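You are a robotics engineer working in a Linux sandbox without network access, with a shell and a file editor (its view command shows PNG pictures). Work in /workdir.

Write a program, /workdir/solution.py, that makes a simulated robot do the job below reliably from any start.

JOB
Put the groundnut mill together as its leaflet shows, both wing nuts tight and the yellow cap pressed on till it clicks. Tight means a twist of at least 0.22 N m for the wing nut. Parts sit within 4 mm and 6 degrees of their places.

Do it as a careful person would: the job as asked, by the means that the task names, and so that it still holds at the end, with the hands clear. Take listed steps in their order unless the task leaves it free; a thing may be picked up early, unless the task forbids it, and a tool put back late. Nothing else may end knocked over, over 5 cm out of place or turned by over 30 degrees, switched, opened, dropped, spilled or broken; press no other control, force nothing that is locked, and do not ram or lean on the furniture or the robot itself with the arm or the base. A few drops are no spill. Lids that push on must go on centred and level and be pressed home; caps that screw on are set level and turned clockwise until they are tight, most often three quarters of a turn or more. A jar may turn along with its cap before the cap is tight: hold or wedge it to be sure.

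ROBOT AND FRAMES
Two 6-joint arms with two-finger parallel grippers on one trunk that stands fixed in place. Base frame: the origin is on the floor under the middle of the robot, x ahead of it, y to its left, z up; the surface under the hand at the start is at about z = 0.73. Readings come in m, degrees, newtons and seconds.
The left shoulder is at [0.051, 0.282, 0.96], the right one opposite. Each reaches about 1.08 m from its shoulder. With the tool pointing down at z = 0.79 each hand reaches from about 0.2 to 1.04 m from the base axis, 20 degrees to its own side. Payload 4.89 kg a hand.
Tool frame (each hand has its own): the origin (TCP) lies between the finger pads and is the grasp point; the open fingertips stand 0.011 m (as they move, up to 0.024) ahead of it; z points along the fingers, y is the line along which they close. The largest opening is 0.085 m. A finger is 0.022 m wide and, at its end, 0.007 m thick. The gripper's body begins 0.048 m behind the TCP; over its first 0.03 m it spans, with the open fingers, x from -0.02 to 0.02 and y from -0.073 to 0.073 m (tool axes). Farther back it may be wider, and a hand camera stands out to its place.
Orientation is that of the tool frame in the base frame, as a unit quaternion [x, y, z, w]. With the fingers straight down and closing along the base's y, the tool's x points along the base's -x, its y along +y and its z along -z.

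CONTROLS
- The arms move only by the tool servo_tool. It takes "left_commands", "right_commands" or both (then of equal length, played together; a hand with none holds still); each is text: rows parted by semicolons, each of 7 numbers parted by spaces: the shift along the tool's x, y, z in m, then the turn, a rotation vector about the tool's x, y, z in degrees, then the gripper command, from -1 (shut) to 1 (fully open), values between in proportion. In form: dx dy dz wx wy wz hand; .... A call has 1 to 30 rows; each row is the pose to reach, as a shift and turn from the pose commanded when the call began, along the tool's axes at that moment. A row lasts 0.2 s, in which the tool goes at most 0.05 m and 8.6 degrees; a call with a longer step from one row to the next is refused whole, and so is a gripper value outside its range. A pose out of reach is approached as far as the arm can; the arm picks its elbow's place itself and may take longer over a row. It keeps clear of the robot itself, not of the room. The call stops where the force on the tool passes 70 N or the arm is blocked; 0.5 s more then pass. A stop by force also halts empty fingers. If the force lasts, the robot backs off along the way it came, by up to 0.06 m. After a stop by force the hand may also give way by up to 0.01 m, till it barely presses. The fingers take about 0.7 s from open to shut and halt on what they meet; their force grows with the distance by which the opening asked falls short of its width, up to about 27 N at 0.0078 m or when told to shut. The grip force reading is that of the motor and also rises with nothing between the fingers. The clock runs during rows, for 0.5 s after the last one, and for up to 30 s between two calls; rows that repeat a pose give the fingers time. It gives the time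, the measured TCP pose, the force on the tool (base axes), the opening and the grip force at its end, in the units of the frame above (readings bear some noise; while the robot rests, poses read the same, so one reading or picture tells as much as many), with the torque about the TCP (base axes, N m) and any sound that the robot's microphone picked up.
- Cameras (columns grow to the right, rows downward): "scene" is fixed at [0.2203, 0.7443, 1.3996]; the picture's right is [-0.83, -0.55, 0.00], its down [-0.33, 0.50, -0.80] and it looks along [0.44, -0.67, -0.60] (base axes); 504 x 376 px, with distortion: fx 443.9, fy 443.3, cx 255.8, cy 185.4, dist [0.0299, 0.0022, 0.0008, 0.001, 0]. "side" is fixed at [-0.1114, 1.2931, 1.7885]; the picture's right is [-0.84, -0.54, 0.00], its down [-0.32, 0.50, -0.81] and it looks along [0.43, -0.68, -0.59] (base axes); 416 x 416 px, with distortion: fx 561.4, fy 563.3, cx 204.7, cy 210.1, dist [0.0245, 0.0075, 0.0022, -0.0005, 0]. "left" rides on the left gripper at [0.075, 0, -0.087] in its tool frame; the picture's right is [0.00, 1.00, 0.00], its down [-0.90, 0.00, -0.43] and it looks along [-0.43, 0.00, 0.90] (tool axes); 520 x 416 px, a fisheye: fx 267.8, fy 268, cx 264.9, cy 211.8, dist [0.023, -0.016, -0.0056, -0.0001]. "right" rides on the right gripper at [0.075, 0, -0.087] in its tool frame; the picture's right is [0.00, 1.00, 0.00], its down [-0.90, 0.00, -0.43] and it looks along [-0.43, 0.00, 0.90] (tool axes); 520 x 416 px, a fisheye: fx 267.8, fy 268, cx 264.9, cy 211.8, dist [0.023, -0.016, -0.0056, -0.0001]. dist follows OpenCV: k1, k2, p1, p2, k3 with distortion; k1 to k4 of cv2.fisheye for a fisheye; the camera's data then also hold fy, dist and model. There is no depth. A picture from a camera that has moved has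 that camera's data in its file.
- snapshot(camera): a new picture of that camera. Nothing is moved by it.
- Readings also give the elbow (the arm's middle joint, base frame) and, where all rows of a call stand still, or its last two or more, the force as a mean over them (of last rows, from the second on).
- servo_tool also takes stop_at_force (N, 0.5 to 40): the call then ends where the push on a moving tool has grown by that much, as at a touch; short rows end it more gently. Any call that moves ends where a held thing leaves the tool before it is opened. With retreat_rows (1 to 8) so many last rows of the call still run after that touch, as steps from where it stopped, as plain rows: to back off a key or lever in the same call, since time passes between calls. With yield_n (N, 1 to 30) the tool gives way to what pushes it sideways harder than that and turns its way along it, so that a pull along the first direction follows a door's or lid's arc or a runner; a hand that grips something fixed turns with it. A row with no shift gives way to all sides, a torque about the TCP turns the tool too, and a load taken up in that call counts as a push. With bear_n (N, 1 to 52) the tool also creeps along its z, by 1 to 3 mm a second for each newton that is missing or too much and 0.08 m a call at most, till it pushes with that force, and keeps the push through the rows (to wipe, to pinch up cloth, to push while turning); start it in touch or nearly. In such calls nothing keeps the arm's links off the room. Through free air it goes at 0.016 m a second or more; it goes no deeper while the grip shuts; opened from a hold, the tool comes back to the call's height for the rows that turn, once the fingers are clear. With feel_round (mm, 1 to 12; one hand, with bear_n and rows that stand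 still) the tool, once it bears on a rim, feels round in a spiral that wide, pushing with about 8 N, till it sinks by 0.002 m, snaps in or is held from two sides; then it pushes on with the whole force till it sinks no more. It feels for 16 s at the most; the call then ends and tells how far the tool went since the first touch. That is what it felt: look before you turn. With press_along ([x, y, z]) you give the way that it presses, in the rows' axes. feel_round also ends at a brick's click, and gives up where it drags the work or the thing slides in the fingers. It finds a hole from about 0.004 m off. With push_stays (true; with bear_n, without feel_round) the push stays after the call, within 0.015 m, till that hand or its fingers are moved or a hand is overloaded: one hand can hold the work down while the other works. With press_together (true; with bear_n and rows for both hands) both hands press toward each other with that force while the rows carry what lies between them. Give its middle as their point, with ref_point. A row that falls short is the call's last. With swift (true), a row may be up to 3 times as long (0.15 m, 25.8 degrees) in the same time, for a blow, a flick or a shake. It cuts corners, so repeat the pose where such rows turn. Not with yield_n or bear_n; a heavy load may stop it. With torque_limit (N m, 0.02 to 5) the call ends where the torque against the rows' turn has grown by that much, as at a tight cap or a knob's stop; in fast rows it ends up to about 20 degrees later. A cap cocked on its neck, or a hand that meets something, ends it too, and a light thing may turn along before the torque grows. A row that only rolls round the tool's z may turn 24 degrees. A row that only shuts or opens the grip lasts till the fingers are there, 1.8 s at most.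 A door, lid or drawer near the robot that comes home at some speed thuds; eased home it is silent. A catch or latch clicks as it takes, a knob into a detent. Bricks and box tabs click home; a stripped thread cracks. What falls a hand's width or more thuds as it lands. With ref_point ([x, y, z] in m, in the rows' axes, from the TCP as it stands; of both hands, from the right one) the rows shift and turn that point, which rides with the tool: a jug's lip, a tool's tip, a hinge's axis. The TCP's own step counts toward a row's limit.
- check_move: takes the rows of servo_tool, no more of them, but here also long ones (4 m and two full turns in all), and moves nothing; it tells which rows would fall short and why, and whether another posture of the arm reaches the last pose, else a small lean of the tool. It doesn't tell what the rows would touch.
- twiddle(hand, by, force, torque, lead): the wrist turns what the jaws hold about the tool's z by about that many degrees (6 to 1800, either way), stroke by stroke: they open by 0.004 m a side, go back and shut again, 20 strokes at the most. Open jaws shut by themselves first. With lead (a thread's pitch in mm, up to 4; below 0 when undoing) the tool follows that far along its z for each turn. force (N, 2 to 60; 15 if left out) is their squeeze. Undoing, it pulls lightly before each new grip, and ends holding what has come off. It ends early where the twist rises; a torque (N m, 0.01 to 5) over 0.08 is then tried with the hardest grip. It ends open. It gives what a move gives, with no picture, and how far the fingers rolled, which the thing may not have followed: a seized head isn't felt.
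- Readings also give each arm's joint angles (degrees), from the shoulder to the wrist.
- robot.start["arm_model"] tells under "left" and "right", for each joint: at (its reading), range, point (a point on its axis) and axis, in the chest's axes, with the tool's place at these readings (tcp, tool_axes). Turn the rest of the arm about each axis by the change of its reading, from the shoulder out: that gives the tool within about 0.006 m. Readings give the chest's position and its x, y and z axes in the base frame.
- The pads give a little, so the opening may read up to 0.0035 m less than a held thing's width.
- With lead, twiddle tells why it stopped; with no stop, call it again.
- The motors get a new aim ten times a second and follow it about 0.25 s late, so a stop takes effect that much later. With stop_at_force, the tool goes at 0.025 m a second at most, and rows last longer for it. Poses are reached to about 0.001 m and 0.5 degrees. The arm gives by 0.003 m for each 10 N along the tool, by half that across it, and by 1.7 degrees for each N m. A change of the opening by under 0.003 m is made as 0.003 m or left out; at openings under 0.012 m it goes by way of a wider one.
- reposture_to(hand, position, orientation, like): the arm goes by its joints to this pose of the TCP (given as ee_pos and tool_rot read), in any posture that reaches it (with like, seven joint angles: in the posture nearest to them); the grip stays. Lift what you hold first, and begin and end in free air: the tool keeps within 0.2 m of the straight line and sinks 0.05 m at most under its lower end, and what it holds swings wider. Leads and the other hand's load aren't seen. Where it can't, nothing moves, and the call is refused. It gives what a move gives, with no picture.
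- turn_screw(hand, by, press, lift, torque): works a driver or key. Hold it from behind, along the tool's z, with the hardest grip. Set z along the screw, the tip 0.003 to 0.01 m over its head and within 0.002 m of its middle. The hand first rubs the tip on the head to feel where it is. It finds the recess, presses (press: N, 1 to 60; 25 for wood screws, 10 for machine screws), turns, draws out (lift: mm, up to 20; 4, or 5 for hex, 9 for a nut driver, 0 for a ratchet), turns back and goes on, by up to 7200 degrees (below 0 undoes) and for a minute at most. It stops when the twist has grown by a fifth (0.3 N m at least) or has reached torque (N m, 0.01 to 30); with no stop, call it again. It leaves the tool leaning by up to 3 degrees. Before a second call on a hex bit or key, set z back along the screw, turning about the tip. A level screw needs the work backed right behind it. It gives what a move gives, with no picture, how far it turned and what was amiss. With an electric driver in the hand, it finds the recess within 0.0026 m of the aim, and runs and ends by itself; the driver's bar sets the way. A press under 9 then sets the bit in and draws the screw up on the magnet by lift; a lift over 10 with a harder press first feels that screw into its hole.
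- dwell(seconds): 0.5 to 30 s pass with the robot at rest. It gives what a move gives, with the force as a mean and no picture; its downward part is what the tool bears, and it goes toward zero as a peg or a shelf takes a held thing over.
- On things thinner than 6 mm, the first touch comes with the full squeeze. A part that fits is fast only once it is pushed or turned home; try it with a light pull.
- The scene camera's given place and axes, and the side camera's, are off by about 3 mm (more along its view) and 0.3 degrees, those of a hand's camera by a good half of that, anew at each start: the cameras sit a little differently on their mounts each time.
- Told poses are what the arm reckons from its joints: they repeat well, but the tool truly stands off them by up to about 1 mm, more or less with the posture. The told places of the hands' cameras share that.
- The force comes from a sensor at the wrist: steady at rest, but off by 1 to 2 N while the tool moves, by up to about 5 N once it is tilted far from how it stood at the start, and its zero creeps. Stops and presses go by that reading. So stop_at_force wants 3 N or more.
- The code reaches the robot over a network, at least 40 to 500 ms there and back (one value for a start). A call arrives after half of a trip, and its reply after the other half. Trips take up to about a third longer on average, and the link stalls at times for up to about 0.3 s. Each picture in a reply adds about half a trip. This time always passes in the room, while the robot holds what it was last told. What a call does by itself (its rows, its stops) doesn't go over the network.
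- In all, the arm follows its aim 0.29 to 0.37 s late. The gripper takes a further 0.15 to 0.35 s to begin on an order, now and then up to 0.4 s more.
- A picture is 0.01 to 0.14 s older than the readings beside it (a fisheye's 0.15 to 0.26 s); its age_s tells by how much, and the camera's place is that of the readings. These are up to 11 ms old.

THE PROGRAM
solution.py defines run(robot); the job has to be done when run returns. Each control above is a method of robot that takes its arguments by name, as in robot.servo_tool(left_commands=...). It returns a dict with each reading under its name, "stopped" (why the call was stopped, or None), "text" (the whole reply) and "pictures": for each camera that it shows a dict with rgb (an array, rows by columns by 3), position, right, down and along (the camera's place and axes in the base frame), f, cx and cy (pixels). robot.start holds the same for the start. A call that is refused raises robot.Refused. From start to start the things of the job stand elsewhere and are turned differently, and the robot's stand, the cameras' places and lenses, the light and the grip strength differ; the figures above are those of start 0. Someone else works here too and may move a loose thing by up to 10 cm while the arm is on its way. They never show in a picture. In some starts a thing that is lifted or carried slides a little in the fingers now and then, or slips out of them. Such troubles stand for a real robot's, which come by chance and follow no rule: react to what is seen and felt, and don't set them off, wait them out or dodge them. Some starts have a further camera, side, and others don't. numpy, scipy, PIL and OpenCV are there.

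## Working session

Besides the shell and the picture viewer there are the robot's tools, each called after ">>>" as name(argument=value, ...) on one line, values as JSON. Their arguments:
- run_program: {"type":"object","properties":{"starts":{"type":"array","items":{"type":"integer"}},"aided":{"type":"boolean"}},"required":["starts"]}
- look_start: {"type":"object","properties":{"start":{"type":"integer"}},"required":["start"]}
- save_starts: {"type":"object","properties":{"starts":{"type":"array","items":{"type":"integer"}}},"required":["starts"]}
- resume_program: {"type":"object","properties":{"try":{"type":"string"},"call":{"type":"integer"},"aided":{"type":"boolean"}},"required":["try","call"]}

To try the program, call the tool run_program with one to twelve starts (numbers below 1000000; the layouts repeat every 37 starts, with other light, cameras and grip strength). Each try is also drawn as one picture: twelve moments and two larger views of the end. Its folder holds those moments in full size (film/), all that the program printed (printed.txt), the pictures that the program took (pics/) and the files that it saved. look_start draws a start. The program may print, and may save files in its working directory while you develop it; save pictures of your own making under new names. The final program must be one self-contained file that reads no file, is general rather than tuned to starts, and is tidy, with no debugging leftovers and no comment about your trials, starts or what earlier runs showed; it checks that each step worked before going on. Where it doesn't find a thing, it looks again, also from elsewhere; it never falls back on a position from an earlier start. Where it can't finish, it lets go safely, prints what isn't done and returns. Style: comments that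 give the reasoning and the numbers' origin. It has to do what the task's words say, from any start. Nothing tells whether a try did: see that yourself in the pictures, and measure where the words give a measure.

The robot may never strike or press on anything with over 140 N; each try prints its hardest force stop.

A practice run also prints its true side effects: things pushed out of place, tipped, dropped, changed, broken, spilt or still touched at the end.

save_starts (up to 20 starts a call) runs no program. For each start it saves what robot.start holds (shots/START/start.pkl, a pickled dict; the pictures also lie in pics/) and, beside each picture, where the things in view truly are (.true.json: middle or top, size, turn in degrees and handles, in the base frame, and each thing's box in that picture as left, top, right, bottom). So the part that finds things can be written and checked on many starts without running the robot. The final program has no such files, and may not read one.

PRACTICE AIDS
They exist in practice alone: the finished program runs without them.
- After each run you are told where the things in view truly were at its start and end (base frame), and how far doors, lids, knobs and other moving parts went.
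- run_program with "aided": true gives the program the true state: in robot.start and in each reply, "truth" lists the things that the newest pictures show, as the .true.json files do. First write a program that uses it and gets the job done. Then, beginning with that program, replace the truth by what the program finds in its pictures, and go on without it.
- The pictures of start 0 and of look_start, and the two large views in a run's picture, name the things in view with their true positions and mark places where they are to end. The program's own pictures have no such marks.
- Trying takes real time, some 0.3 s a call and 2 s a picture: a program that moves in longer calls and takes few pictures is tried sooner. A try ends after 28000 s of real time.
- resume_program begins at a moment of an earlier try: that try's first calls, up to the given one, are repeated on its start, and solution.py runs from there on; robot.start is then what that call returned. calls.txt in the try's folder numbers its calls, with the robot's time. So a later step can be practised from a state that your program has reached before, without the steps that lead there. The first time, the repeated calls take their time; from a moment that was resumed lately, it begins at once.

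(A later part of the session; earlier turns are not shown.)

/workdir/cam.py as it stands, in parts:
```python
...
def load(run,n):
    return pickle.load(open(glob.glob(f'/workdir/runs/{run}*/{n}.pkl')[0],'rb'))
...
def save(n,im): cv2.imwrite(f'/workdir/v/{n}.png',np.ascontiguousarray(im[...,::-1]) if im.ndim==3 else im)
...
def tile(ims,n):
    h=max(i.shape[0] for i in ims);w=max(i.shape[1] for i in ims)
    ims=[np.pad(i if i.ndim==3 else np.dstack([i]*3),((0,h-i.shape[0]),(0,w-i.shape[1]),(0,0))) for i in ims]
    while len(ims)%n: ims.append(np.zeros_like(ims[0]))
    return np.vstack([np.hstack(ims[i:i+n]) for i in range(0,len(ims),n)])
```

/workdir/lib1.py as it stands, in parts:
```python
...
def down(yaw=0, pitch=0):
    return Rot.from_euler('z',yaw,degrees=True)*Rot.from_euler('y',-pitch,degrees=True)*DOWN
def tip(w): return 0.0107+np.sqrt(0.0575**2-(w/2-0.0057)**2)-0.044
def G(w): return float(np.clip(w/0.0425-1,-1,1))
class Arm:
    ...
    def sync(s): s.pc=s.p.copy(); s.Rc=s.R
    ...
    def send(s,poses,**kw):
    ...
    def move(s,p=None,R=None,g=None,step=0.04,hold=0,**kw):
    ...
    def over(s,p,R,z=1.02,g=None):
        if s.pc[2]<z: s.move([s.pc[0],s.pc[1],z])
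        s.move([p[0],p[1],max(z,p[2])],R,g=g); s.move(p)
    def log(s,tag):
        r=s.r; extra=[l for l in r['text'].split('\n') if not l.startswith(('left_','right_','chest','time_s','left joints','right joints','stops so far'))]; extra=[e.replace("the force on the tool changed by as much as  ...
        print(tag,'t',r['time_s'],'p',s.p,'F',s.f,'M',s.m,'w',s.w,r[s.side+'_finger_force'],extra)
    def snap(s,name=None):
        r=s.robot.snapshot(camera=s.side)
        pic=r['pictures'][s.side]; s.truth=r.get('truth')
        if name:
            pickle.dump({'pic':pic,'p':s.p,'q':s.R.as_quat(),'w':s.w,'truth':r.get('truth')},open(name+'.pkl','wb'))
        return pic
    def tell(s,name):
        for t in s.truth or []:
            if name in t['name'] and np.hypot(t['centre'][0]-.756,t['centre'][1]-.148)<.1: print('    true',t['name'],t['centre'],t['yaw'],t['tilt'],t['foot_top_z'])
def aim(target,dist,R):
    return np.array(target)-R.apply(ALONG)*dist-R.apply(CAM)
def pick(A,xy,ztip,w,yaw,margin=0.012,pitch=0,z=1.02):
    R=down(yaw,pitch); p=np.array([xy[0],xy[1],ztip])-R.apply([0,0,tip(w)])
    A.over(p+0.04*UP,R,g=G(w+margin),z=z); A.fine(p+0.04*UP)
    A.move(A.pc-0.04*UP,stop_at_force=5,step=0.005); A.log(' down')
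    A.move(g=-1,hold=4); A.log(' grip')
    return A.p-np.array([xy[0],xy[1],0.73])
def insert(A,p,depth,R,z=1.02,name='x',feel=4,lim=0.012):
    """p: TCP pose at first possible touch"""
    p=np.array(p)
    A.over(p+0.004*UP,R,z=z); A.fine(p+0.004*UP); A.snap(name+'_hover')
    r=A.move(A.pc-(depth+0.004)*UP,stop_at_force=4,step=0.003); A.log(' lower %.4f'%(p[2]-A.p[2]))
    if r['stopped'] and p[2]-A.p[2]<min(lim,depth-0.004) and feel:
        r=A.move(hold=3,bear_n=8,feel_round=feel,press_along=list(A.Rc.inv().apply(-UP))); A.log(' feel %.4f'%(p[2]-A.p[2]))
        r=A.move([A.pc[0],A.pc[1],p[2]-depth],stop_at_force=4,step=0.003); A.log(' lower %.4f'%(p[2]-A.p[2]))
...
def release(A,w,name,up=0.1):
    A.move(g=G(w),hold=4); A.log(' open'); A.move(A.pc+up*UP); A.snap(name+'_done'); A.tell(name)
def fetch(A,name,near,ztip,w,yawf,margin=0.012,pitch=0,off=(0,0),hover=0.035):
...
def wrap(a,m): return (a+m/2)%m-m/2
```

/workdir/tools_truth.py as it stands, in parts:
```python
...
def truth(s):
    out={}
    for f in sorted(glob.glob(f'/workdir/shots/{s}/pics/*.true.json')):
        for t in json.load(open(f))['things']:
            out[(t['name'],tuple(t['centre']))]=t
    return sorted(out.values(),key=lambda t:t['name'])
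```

```bash
cd /workdir; cat exp1.py; cat exp2.py; cat cam.py; cat show.py; cat tools_truth.py; ls runs
```

```text
def run(robot):
    L=Arm(robot,'left'); Rr=Arm(robot,'right')
    B=np.array([0.7557,0.148,0.73]); U=np.array([np.cos(np.radians(91)),np.sin(np.radians(91)),0])
    def obs(n):
        R=down(55,35); home=Rr.pc.copy(); Rr.move(aim(B+[0,0,0.14],0.30,R),R); Rr.snap(n); Rr.move(home)
    def pan():
        Rr.move([0.55,-0.25,1.05])
        h,_,_=fetch(L,'pan',[0.822,0.354],0.747,0.048,0,margin=0.010)
        insert(L,B+h+[0,0,0.044],0.036,down(-45),name='pan'); release(L,0.058,'pan')
    def bush():
        h,_,_=fetch(L,'bush',[0.891,0.162],0.756,0.031,-45)
        insert(L,B+h+[0,0,0.044],0.032,down(-45),name='bush'); release(L,0.042,'bush')
    def spindle():
        h,_,_=fetch(L,'spindle',[0.81,-0.058],0.895,0.012,-5,margin=0.02)
        insert(L,B+h+[0,0,0.041],0.045,down(-5),name='spindle',z=0.99); release(L,0.035,'spindle',0.08)
    def burr():
        h,gy,y=fetch(L,'burr',[0.559,0.392],0.7325,0.0575,0)
        insert(L,B+h+[0,0,0.223],0.085,down(wrap(gy-96-y,60)),name='burr',z=1.03,lim=0.045); release(L,0.07,'burr')
    def worm():
        h,gy,y=fetch(L,'worm',[0.512,0.303],0.752,0.025,0)
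        insert(L,B+h+[0,0,0.223],0.11,down(wrap(gy-96-y,60)),name='worm',z=1.03,lim=0.045); release(L,0.036,'worm')
    def spacer(xy,sg,depth,pitch=0):
        h,gy,y=fetch(L,'spacer',xy,0.778,0.018,-30,pitch=pitch)
        insert(L,B+h+sg*0.068*U+[0,0,0.187],depth,down(-30,pitch),name=f'spacer{sg}{depth}',z=1.07); release(L,0.03,'spacer',0.12)
    def spacer_r():
        L.move([0.6,0.35,1.08])
        Rr.take(L.r)
        h,gy,y=fetch(Rr,'spacer',[0.915,-0.046],0.778,0.018,40,pitch=14)
        insert(Rr,B+h-0.068*U+[0,0,0.187],0.1,down(40,14),name='spacer_r',z=1.07); release(Rr,0.03,'spacer',0.12)
        Rr.move([0.55,-0.25,1.05],down(0))
    def plate():
        h,gy,y=fetch(L,'plate',[0.637,0.149],0.732,0.071,lambda y:y,margin=0.013)
        insert(L,B+h+[0,0,0.187],0.04,down(-89),name='plate',z=1.03); release(L,0.084,'plate')
    def hopper():
        h,gy,y=fetch(L,'hopper',[0.668,0.352],0.783,0.003,0,margin=0.014,pitch=38,off=(0,-0.043))
        L.snap('hopper_held')
        h=Rot.from_euler('z',-60,degrees=True).apply(h)
        L.move(L.pc+0.1*UP)
        insert(L,B+h+[0,0,0.223],0.15,down(-60,38),name='hopper',z=1.07,lim=0); release(L,0.015,'hopper',0.12)
    def bridge():
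        h,gy,y=fetch(L,'bridge',[0.539,0.077],0.732,0.032,lambda y:y)
        insert(L,B+h+[0,0,0.223],0.075,down(91),name='bridge',z=1.03,lim=0.05); release(L,0.045,'bridge')
    def nut():
        h,gy,y=fetch(L,'nut',[0.908,0.077],0.7335,0.017,lambda y:wrap(y,180))
        L.snap('nut_held')
        insert(L,B+h+0.068*U+[0,0,0.187],0.02,down(90),name='nut',z=1.03,feel=0)
        for k in range(4):
            for a in (45,0,-45,-90):
                L.move(L.pc,down(a),bear_n=4,torque_limit=0.3); L.log(f' turn {a}')
            L.move(g=G(0.05),hold=3); L.snap(f'nut_t{k}'); L.tell('nut'); L.move(L.pc,down(0)); L.move(L.pc,down(90)); L.move(g=-1,hold=4); L.log(' regrip')
    steps=[pan,bush,spindle,burr,worm,lambda:spacer([0.504,-0.05],1,0.115),lambda:spacer([0.707,-0.099],-1,0.115),lambda:obs('o1'),plate,hopper,lambda:obs('o2'),
       lambda:spacer([0.775,-0.16],1,0.1),spacer_r,bridge,lambda:obs('o3'),nut]
    for k,s in enumerate(steps):
        if k>=FIRST: print('STEP',k,s.__name__); s()
def run(robot):
    L=Arm(robot,'left'); Rr=Arm(robot,'right')
    B=np.array([0.7557,0.148,0.73]); U=np.array([np.cos(np.radians(91)),np.sin(np.radians(91)),0])
    def turn(a0,a1,**kw):
        n=int(np.ceil(abs(a1-a0)/22))
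        r=L.send([(L.pc,down(a0+(a1-a0)*k/n),L.g) for k in range(1,n+1)],**kw)
        if r['stopped']: L.sync()
        return r
    Rr.move([0.5,-0.5,1.05]); L.move([0.6,0.0,1.05]); h,gy,y=fetch(L,'nut',[0.521,-0.146],0.7335,0.017,lambda y:wrap(y,180))
    L.snap('nut_held')
    insert(L,B+h+0.068*U+[0,0,0.187],0.02,down(90),name='nut',z=1.03,feel=0)
    L.snap('nut_on')
    for k in range(8):
        r=turn(90,-90,bear_n=4,torque_limit=0.3); L.log(f' turn {k}')
        L.move(g=G(0.048),hold=3)
        if k%3==0: L.snap(f'nut_t{k}'); L.tell('nut')
        if r['stopped']: break
        turn(-90,90); L.move(g=-1,hold=3)
    L.log('end')
import numpy as np, cv2, pickle, glob
def project(pic,P):
    P=np.asarray(P,float); d=P-pic['position']
    x=d@pic['right']; y=d@pic['down']; z=d@pic['along']
    k=pic['dist']
    if pic['model']=='fisheye':
        r=np.hypot(x,y)+1e-12; t=np.arctan2(r,z); t2=t*t
        s=t*(1+t2*(k[0]+t2*(k[1]+t2*(k[2]+t2*k[3]))))/r
        return np.stack([pic['cx']+pic['f']*x*s,pic['cy']+pic['fy']*y*s],-1)
    x=x/z;y=y/z;r2=x*x+y*y;s=1+k[0]*r2+k[1]*r2*r2+k[4]*r2**3
    return np.stack([pic['cx']+pic['f']*(x*s+2*k[2]*x*y+k[3]*(r2+2*x*x)),pic['cy']+pic['fy']*(y*s+k[2]*(r2+2*y*y)+2*k[3]*x*y)],-1)
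def ray(pic,uv):
    uv=np.asarray(uv,float);k=pic['dist']
    x=(uv[...,0]-pic['cx'])/pic['f'];y=(uv[...,1]-pic['cy'])/pic['fy']
    rd=np.hypot(x,y)+1e-12;t=rd.copy()
    for _ in range(10):
        t2=t*t;t=rd/(1+t2*(k[0]+t2*(k[1]+t2*(k[2]+t2*k[3]))))
    s=np.sin(t)/rd
    return (x*s)[...,None]*pic['right']+(y*s)[...,None]*pic['down']+np.cos(t)[...,None]*pic['along']
def hit(pic,uv,z):
    d=ray(pic,uv);return pic['position']+d*((z-pic['position'][2])/d[...,2])[...,None]
def plane(pic,o,a,b,half,res):
    """image of plane through o; columns along a, rows along b"""
    hx,hy=(half,half) if np.isscalar(half) else half
    u=np.arange(-hx,hx+res/2,res);v=np.arange(-hy,hy+res/2,res)
    P=np.asarray(o)+u[None,:,None]*np.asarray(a,float)+v[:,None,None]*np.asarray(b,float)
    uv=project(pic,P).astype(np.float32)
    return cv2.remap(pic['rgb'],uv[...,0],uv[...,1],cv2.INTER_CUBIC)
def load(run,n):
    return pickle.load(open(glob.glob(f'/workdir/runs/{run}*/{n}.pkl')[0],'rb'))
def tri(obs):
    A=np.zeros((3,3));b=np.zeros(3)
    for pic,uv in obs:
        d=ray(pic,np.array(uv,float));M=np.eye(3)-np.outer(d,d);A+=M;b+=M@pic['position']
    return np.linalg.solve(A,b)
def save(n,im): cv2.imwrite(f'/workdir/v/{n}.png',np.ascontiguousarray(im[...,::-1]) if im.ndim==3 else im)
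def grid(im,res,step=0.005,label=None):
    im=np.ascontiguousarray(im).copy();h,w=im.shape[:2]
    n=int(w*res/2/step)
    for k in range(-n,n+1):
        x=int(round((w-1)/2+k*step/res));cv2.line(im,(x,0),(x,10 if k%2 else 18),(0,255,0),1);cv2.line(im,(x,h-1),(x,h-10),(0,255,0),1)
    n=int(h*res/2/step)
    for k in range(-n,n+1):
        y=int(round((h-1)/2+k*step/res));cv2.line(im,(0,y),(10 if k%2 else 18,y),(0,255,0),1)
    cv2.drawMarker(im,(w//2,h//2),(0,255,0),cv2.MARKER_CROSS,10,1)
    if label: cv2.putText(im,label,(22,36),0,0.6,(255,255,0),2)
    return im
def tile(ims,n):
    h=max(i.shape[0] for i in ims);w=max(i.shape[1] for i in ims)
    ims=[np.pad(i if i.ndim==3 else np.dstack([i]*3),((0,h-i.shape[0]),(0,w-i.shape[1]),(0,0))) for i in ims]
    while len(ims)%n: ims.append(np.zeros_like(ims[0]))
    return np.vstack([np.hstack(ims[i:i+n]) for i in range(0,len(ims),n)])
import sys
from cam import *
run=sys.argv[1]; ims=[]
for n in sys.argv[2:]:
    im=load(run,n)['pic']['rgb'][::-1,::-1].copy(); cv2.putText(im,n,(5,410),0,0.6,(255,255,0),2); ims.append(im)
save('show',tile(ims,min(3,len(ims))))
import json,glob,pickle
def truth(s):
    out={}
    for f in sorted(glob.glob(f'/workdir/shots/{s}/pics/*.true.json')):
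        for t in json.load(open(f))['things']:
            out[(t['name'],tuple(t['centre']))]=t
    return sorted(out.values(),key=lambda t:t['name'])
003_start0
004_start0
005_start0
006_start0
007_start0
008_start0
009_start0
010_start0
011_start0
012_start0
013_start0
014_start111
014_start37
014_start74
015_start111
016_start111
017_start111
018_start111
```

View /workdir/start0/pics/000_scene.png

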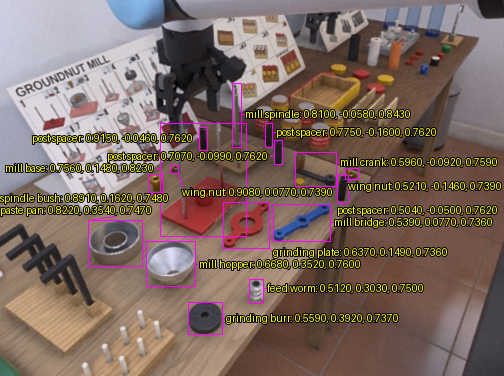

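```bash
cd /workdir; python3 - <<'E'
from cam import *
import pickle
ims=[]
for s in [0,1,5,8,15,16]:
    st=pickle.load(open(f'shots/{s}/start.pkl','rb'))
    p=st['pictures']
    ims.append(p['scene']['rgb'])
save('a',tile(ims,3))
ims=[]
for s in [0,1,5]:
    st=pickle.load(open(f'shots/{s}/start.pkl','rb'))
    p=st['pictures']
    ims.append(p['left']['rgb'][::-1,::-1]);
for s in [0,1,5]:
    st=pickle.load(open(f'shots/{s}/start.pkl','rb'))
    p=st['pictures']
    ims.append(p['right']['rgb'][::-1,::-1]);
save('b',tile(ims,3))
print(st.keys()); print(st['arm_model'])
E
ls runs/005_start0
```

```text
dict_keys(['stopped', 'text', 'time_s', 'left_ee_pos', 'left_tool_rot', 'left_force', 'left_moment', 'left_grip_width', 'left_finger_force', 'left_joint angles', 'left_elbow', 'right_ee_pos', 'right_tool_rot', 'right_force', 'right_moment', 'right_grip_width', 'right_finger_force', 'right_joint angles', 'right_elbow', 'chest position', 'chest axes', 'pictures', 'arm_model'])
{'left': {'at': [-4.99, 9.72, 0.0, 87.25, 97.0, 89.98, -4.98], 'range': [[-170.0, 170.0], [-95.0, 112.0], [0.0, 0.0], [2.0, 164.0], [-66.0, 273.0], [-170.0, 170.0], [-175.0, 175.0]], 'point': [[0.06, 0.42, 0.0], [0.072, 0.2825, 0.0], [0.072, 0.2825, 0.0], [0.1321, 0.4193, 0.4189], [0.5197, 0.4531, 0.3713], [0.5308, 0.3266, 0.3713], [0.6305, 0.3353, 0.2713]], 'axis': [[0.0, 0.0, -1.0], [-0.087, 0.9962, 0.0], [0.0, 0.0, 0.0], [-0.087, 0.9962, 0.0], [0.087, -0.9962, 0.0], [0.9962, 0.087, 0.0005], [-0.0005, 0.0003, 1.0]], 'slides': [False, False, False, False, False, False, False], 'tcp': [0.6305, 0.3352, 0.1293], 'tool_axes': [[-1.0, -0.0003, -0.0005], [-0.0003, 1.0, -0.0003], [0.0005, -0.0003, -1.0]]}, 'right': {'at': [8.15, 9.29, 0.0, 97.07, 106.35, 89.95, 8.18], 'range': [[-170.0, 170.0], [-95.0, 112.0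], [0.0, 0.0], [2.0, 164.0], [-66.0, 273.0], [-170.0, 170.0], [-175.0, 175.0]], 'point': [[0.06, -0.42, 0.0], [0.0404, -0.2834, 0.0], [0.0404, -0.2834, 0.0], [0.127, -0.4033, 0.4194], [0.4993, -0.35, 0.309], [0.4813, -0.2243, 0.309], [0.5802, -0.21, 0.209]], 'axis': [[0.0, 0.0, 1.0], [-0.1418, 0.9899, 0.0], [0.0, 0.0, 0.0], [-0.1418, 0.9899, 0.0], [0.1418, -0.9899, 0.0], [-0.9899, -0.1418, 0.0002], [-0.0003, 0.0008, -1.0]], 'slides': [False, False, False, False, False, False, False], 'tcp': [0.5802, -0.2099, 0.0669], 'tool_axes': [[-1.0, 0.0004, 0.0003], [0.0004, 1.0, 0.0008], [-0.0003, 0.0008, -1.0]]}}
base.pkl
base_s.pkl
base_s2.pkl
bridge.pkl
burr.pkl
burr_s.pkl
bush.pkl
calls.txt
crank.pkl
crank_s.pkl
film
film.png
hopper.pkl
hopper_s.pkl
nut.pkl
nut_s.pkl
pan.pkl
pan_s.pkl
pics
plate.pkl
printed.txt
solution.py
spacer.pkl
spindle.pkl
spindle_s.pkl
spindle_s2.pkl
worm.pkl
worm_s.pkl
```

View /workdir/v/a.png

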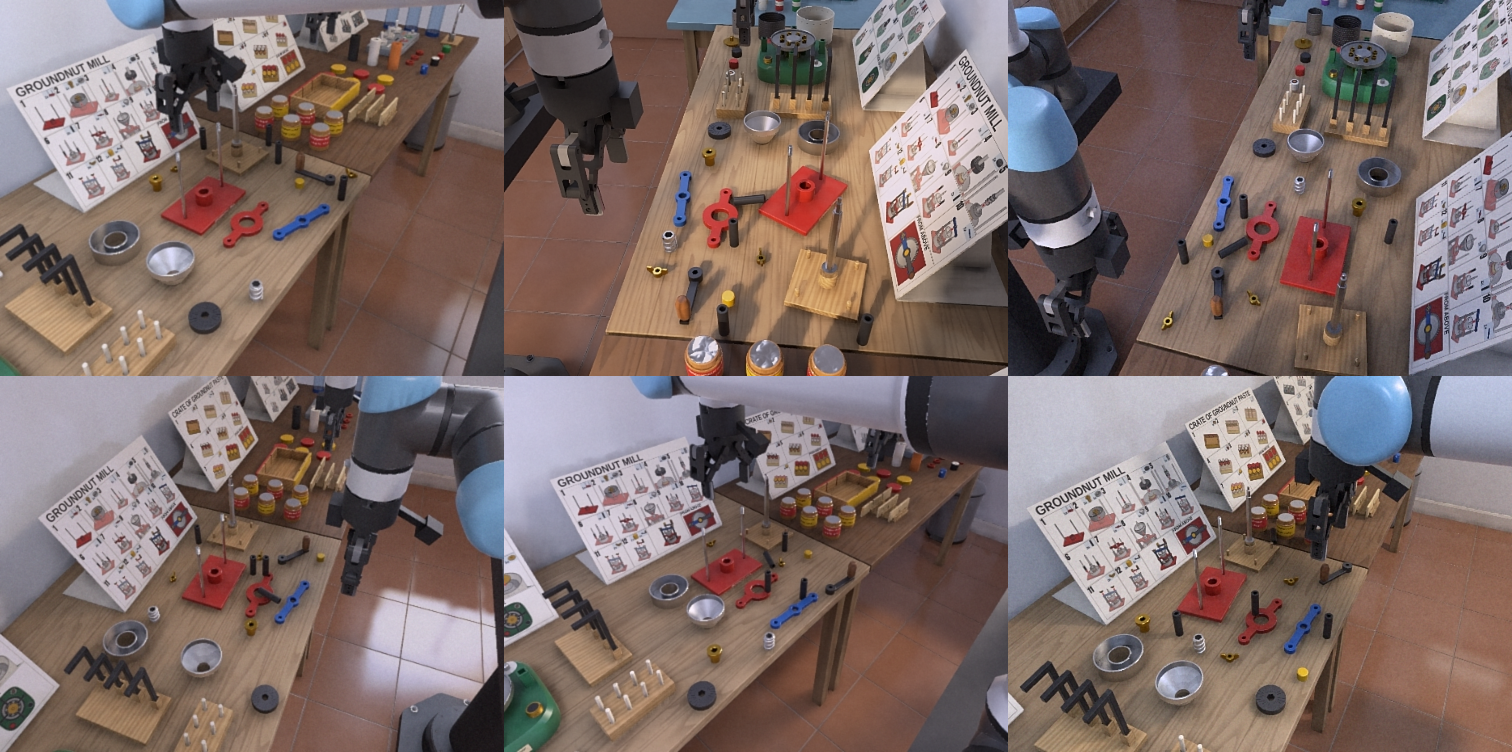

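View /workdir/v/b.png

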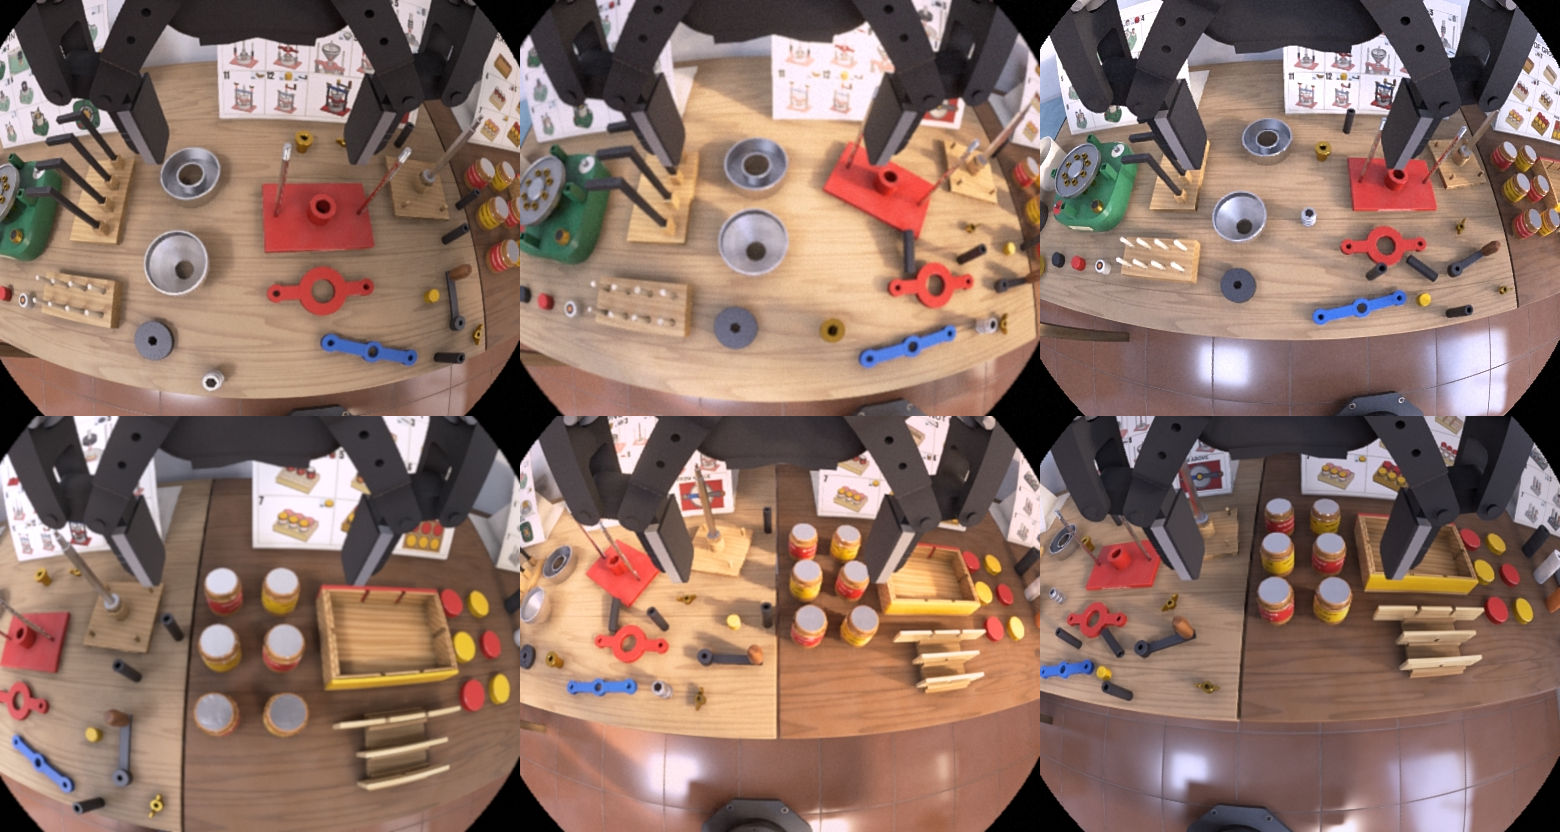

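```bash
cd /workdir; python3 show.py 005 base bridge burr bush crank hopper nut pan plate spacer spindle worm; cp v/show.png v/c.png
```

```text
(no output)
```

View /workdir/v/c.png

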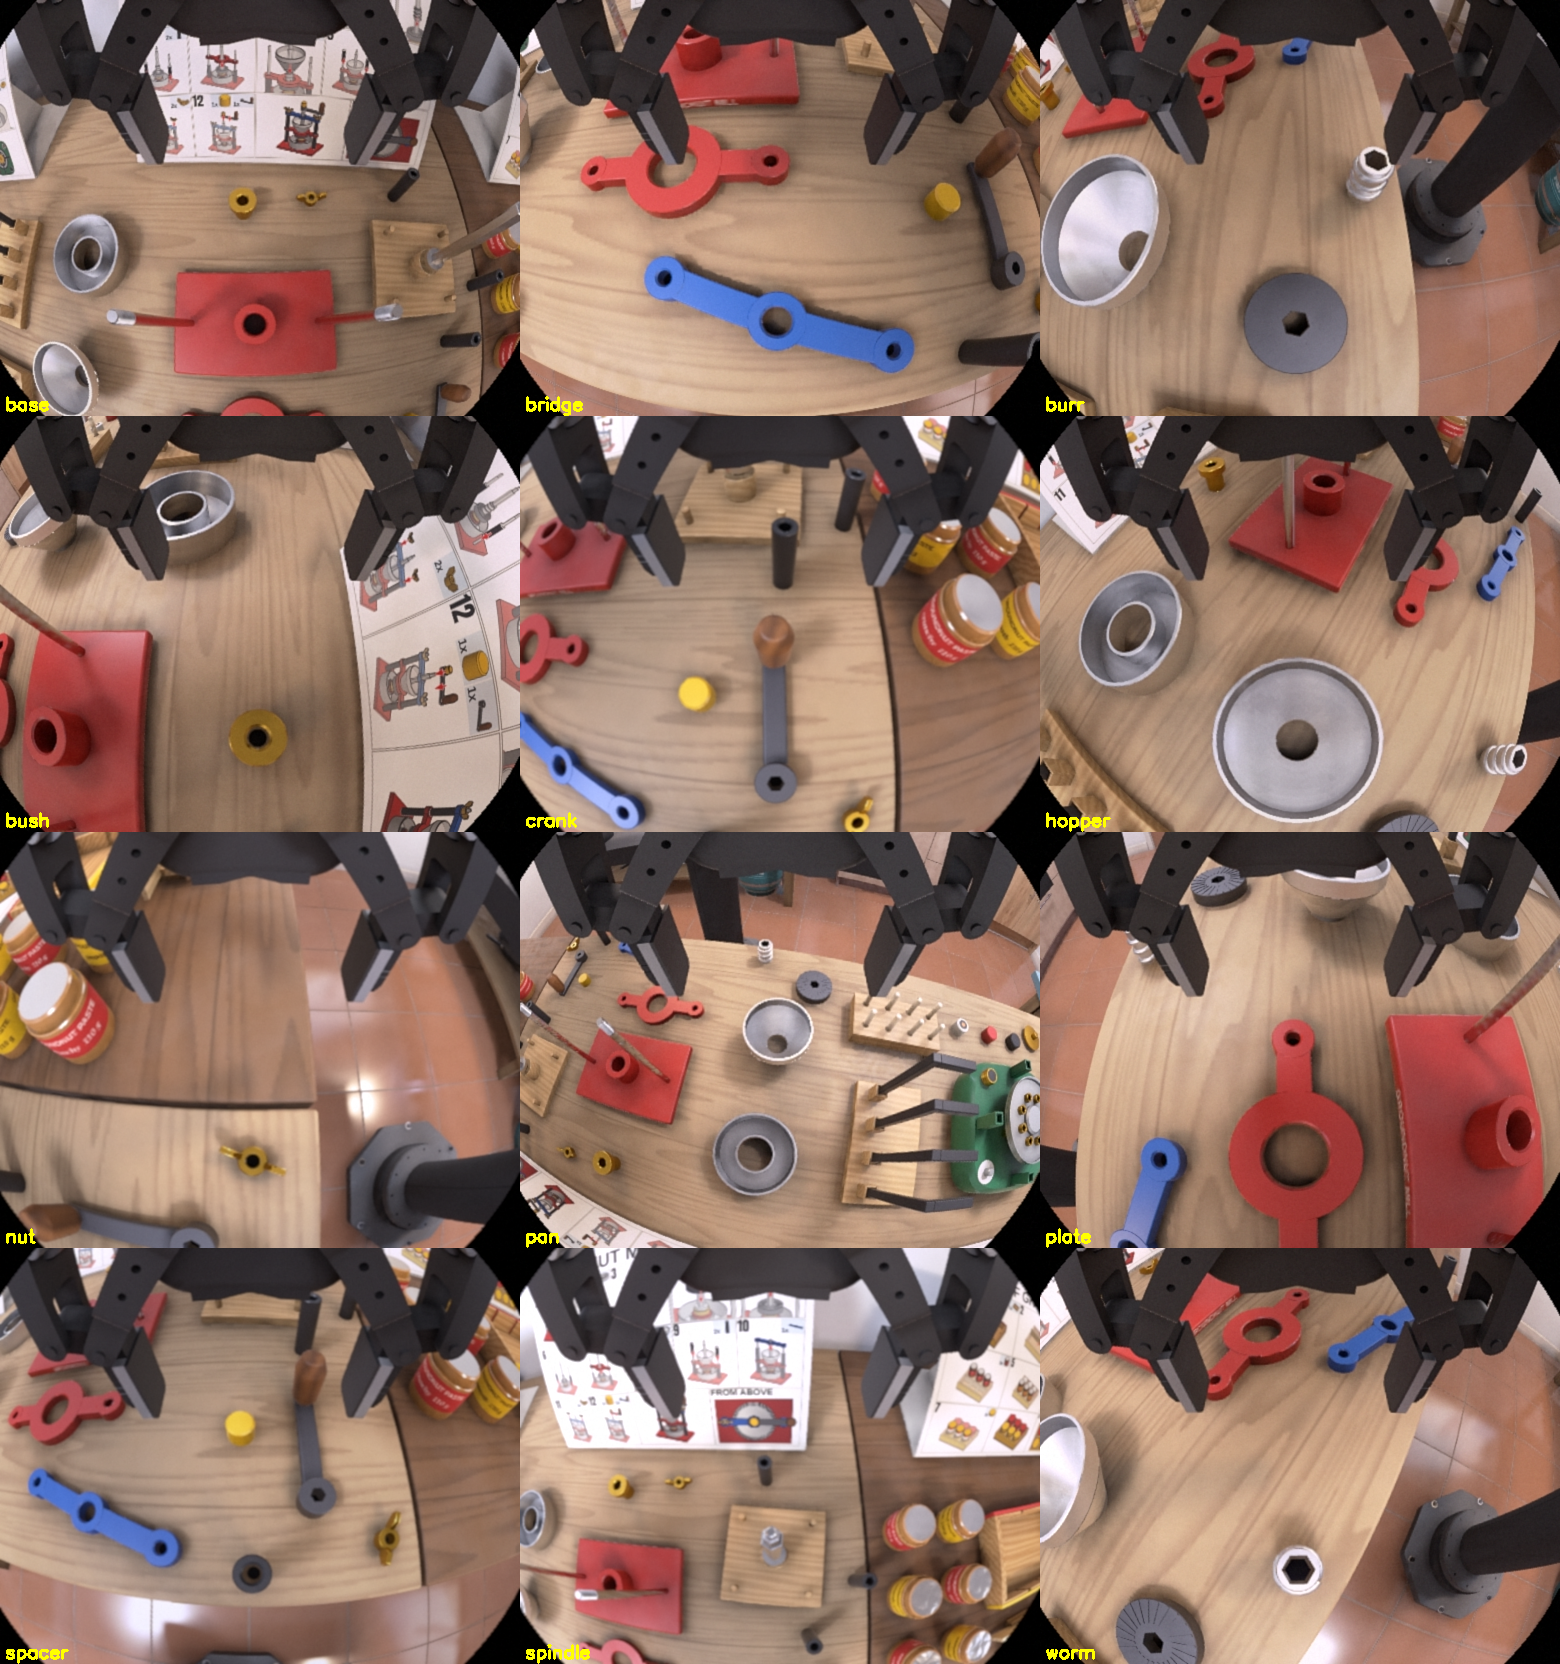

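```bash
cd /workdir; cat runs/018_start111/printed.txt | cut -c1-260 | tail -30; python3 - <<'E'
from tools_truth import *
for t in truth(0): print(t)
E
```

```text
 down t 506.1 p [ 0.5212 -0.1466  0.7579] F [-0.2  0.8  1. ] M [-0.1  -0.02  0.02] w 0.0292 0.0 []
 grip t 508.6 p [ 0.5212 -0.1466  0.7579] F [0.  0.7 1.4] M [-0.08  0.    0.01] w 0.0164 20.6 []
 lower 0.0124 t 524.1 p [0.7542 0.2156 0.9325] F [0.6 1.1 1. ] M [-0.07  0.05  0.01] w 0.0164 20.7 ['stopped in row 8 (left hand): F']
 turn 0 t 527.0 p [0.7541 0.2159 0.9319] F [0.2 0.2 3.7] M [0.   0.   0.05] w 0.0164 20.7 []
    true wing nut [0.754, 0.216, 0.913] 90.0 0 [0.904, 0.922]
 turn 1 t 537.5 p [0.754  0.2158 0.9302] F [-1.   3.8  3.1] M [-0.12  0.04  0.06] w 0.0164 21.6 []
 turn 2 t 547.4 p [0.7541 0.2156 0.9281] F [0.1 0.6 3.7] M [-0.01  0.01  0.05] w 0.0164 21.0 []
 turn 3 t 557.3 p [0.754  0.2164 0.9264] F [-0.5  3.   2.4] M [-0.03  0.12  0.04] w 0.0164 21.0 []
    true wing nut [0.754, 0.216, 0.911] -91.0 0 [0.902, 0.92]
 turn 4 t 567.5 p [0.754  0.2164 0.9247] F [-1.5  2.9  5.5] M [0.01 0.11 0.05] w 0.0164 20.8 []
 turn 5 t 578.0 p [0.7541 0.216  0.9222] F [-0.7  3.1  2.4] M [-0.06  0.1   0.05] w 0.0164 21.2 []
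 turn 6 t 588.5 p [0.754  0.2162 0.9208] F [-0.7  2.6  3.1] M [0.   0.08 0.22] w 0.0164 20.7 []
    true wing nut [0.754, 0.216, 0.909] 90.0 0 [0.9, 0.918]
 turn 7 t 598.8 p [0.7541 0.2164 0.921 ] F [-1.   3.3  4.3] M [-0.04  0.03  0.19] w 0.0164 21.1 []
end t 606.6 p [0.7542 0.2153 0.9217] F [-1.2  0.3  4.7] M [0.02 0.07 0.01] w 0.0164 20.9 []
{'name': 'feed worm', 'centre': [0.512, 0.303, 0.75], 'size': [0.025, 0.025, 0.04], 'yaw': -180.0, 'tilt': 0, 'foot_top_z': [0.73, 0.77], 'box': [202, 255, 211, 272]}
{'name': 'grinding burr', 'centre': [0.559, 0.392, 0.737], 'size': [0.057, 0.058, 0.015], 'yaw': -104.0, 'tilt': 0, 'foot_top_z': [0.73, 0.745], 'box': [164, 270, 185, 289]}
{'name': 'grinding plate', 'centre': [0.637, 0.149, 0.736], 'size': [0.163, 0.071, 0.012], 'yaw': -89.0, 'tilt': 0, 'foot_top_z': [0.73, 0.742], 'box': [183, 209, 215, 240]}
{'name': 'mill base', 'centre': [0.756, 0.148, 0.823], 'size': [0.175, 0.115, 0.187], 'yaw': -89.0, 'tilt': 0, 'foot_top_z': [0.73, 0.917], 'box': [137, 152, 197, 232]}
{'name': 'mill bridge', 'centre': [0.539, 0.077, 0.736], 'size': [0.163, 0.032, 0.012], 'yaw': 72.0, 'tilt': 0, 'foot_top_z': [0.73, 0.742], 'box': [217, 210, 259, 236]}
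{'name': 'mill crank', 'centre': [0.596, -0.092, 0.759], 'size': [0.11, 0.026, 0.058], 'yaw': 1.0, 'tilt': 0, 'foot_top_z': [0.73, 0.788], 'box': [233, 172, 264, 198]}
{'name': 'mill hopper', 'centre': [0.668, 0.352, 0.76], 'size': [0.089, 0.089, 0.06], 'yaw': -89.0, 'tilt': 0, 'foot_top_z': [0.73, 0.79], 'box': [134, 233, 165, 263]}
{'name': 'mill spindle', 'centre': [0.81, -0.058, 0.843], 'size': [0.026, 0.026, 0.202], 'yaw': -95.0, 'tilt': 0, 'foot_top_z': [0.742, 0.943], 'box': [185, 127, 192, 169]}
{'name': 'paste pan', 'centre': [0.822, 0.354, 0.747], 'size': [0.101, 0.101, 0.034], 'yaw': -29.0, 'tilt': 0, 'foot_top_z': [0.73, 0.764], 'box': [91, 222, 126, 252]}
{'name': 'post spacer', 'centre': [0.504, -0.05, 0.762], 'size': [0.018, 0.018, 0.064], 'yaw': -5.0, 'tilt': 0, 'foot_top_z': [0.73, 0.794], 'box': [264, 189, 271, 208]}
{'name': 'post spacer', 'centre': [0.775, -0.16, 0.762], 'size': [0.018, 0.018, 0.064], 'yaw': -173.0, 'tilt': 0, 'foot_top_z': [0.73, 0.794], 'box': [210, 151, 216, 169]}
{'name': 'post spacer', 'centre': [0.915, -0.046, 0.762], 'size': [0.018, 0.018, 0.064], 'yaw': -109.0, 'tilt': 0, 'foot_top_z': [0.73, 0.794], 'box': [160, 154, 165, 172]}
{'name': 'post spacer', 'centre': [0.707, -0.099, 0.762], 'size': [0.018, 0.018, 0.064], 'yaw': 104.0, 'tilt': 0, 'foot_top_z': [0.73, 0.794], 'box': [219, 164, 223, 183]}
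{'name': 'spindle bush', 'centre': [0.891, 0.162, 0.748], 'size': [0.033, 0.031, 0.036], 'yaw': 90.0, 'tilt': 0, 'foot_top_z': [0.73, 0.766], 'box': [125, 190, 135, 204]}
{'name': 'wing nut', 'centre': [0.908, 0.077, 0.739], 'size': [0.04, 0.017, 0.018], 'yaw': -84.0, 'tilt': 0, 'foot_top_z': [0.73, 0.748], 'box': [139, 181, 146, 190]}
{'name': 'wing nut', 'centre': [0.521, -0.146, 0.739], 'size': [0.04, 0.017, 0.018], 'yaw': 160.0, 'tilt': 0, 'foot_top_z': [0.73, 0.748], 'box': [272, 184, 280, 192]}
```

```bash
cd /workdir; python3 show.py 005 crank_s nut_s spindle_s spindle_s2 hopper_s worm_s; ls runs/016_start111 runs/018_start111; tail -5 runs/016_start111/calls.txt | cut -c1-200
```

```text
runs/016_start111:
bridge_done.pkl
bridge_hover.pkl
bridge_pre.pkl
calls.txt
film
film.png
nut_held.pkl
nut_hover.pkl
nut_pre.pkl
nut_t0.pkl
nut_t1.pkl
nut_t2.pkl
nut_t3.pkl
o3.pkl
pics
printed.txt
solution.py
spacer_done.pkl
spacer_pre.pkl
spacer_r_hover.pkl

runs/018_start111:
calls.txt
film
film.png
nut_held.pkl
nut_hover.pkl
nut_on.pkl
nut_pre.pkl
nut_t0.pkl
nut_t3.pkl
nut_t6.pkl
pics
printed.txt
solution.py
313 594.0 s servo_tool
314 594.2 s snapshot
315 597.6 s servo_tool
316 600.8 s servo_tool
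317 603.5 s servo_tool
```

View /workdir/v/show.png

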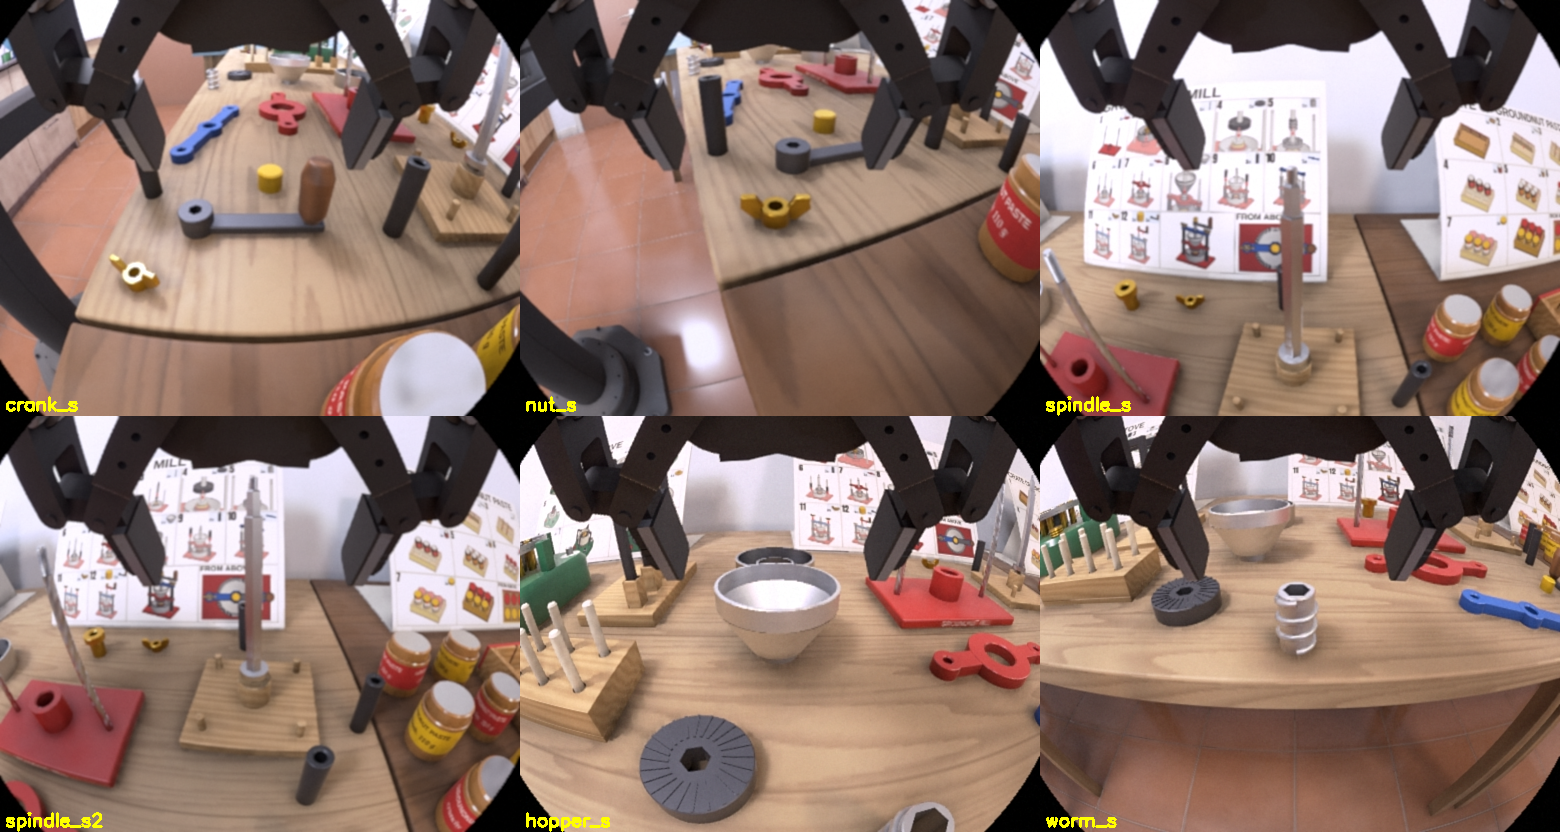

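```bash
cd /workdir; cat > exp3.py <<'E'
def run(robot):
    L=Arm(robot,'left'); Rr=Arm(robot,'right')
    B=np.array([0.7557,0.148,0.73]); U=np.array([np.cos(np.radians(91)),np.sin(np.radians(91)),0])
    def turn(a0,a1,dz=0,per=22,**kw):
        n=int(np.ceil(abs(a1-a0)/per))
        r=L.send([(L.pc+dz*k/n*UP,down(a0+(a1-a0)*k/n),L.g) for k in range(1,n+1)],**kw)
        if r['stopped']: L.sync()
        return r
    yaw=lambda: np.degrees(np.arctan2(*(L.R.apply([0,1,0])[[0,1]]*[-1,1])))
    P=B+0.068*U; P[2]=0.901+tip(0.0164)
    L.move(g=G(0.048),hold=3); L.move(P,down(90))
    for k in range(8):
        L.move(g=-1,hold=3); L.log(' grip')
        r=turn(90,-90,dz=-0.0006,per=12,torque_limit=0.2); L.log(f' turn {k} yaw {yaw():.1f}')
        if r['stopped']: break
        L.move(g=G(0.048),hold=3); L.snap(); L.tell('nut')
        turn(-90,90,dz=0.0006)
    L.snap('nut_tight'); L.tell('nut'); L.tell('base')
    for k in range(6):
        if abs(L.m[2])>0.36: break
        a=yaw(); L.send([(L.pc,L.Rc*Rot.from_euler('z',2,degrees=True),-1)]*3); L.log(f' inch yaw {yaw():.1f}')
    L.snap(); L.tell('nut'); L.tell('base')
    L.move(g=G(0.03),hold=3); L.log(' open'); L.move(L.pc+0.1*UP); L.move([0.6,0.1,1.03],down(0))
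    # crank
    L.snap(); t=[t for t in L.truth if 'crank' in t['name']][0]
    d=np.array([np.cos(np.radians(t['yaw'])),np.sin(np.radians(t['yaw']))])
    L.over([0.55,-0.09,0.9],down(0)); L.snap('crank_pre'); t=[t for t in L.truth if 'crank' in t['name']][0]; print(t)
    hub=np.array(t['centre'][:2])-0.042*d
    h=pick(L,hub,0.733,0.026,t['yaw']); L.move(L.pc+0.1*UP); L.snap('crank_held')
    L.over([0.7,0.148,1.03],down(0)); L.snap(); sp=[t for t in L.truth if 'spindle' in t['name']]; print(sp)
    sy=[t for t in sp if t['name']=='mill spindle'][0]['yaw']
    insert(L,B+h+[0,0,0.223],0.04,down(wrap(sy-30,60)+30),name='crank',z=1.03,lim=0.025); release(L,0.036,'crank')
    h,gy,y=fetch(L,'cap',[0.58,-0.03],0.733,0.019,0); L.move(L.pc+0.1*UP); L.snap('cap_held')
    insert(L,B+h+[0,0,0.223],0.02,down(0),name='cap',z=1.03,feel=0)
    for f in (8,14,20,26):
        r=L.move(hold=8,bear_n=f); L.log(f' press {f}')
        if 'click' in r['text']: break
    release(L,0.03,'cap')
    R=down(55,35); L.move([0.6,0.4,1.08]); Rr.move(aim(B+[0,0,0.18],0.25,R),R); Rr.snap('o4')
E
cat lib1.py exp3.py > solution.py
```

```text
(no output)
```

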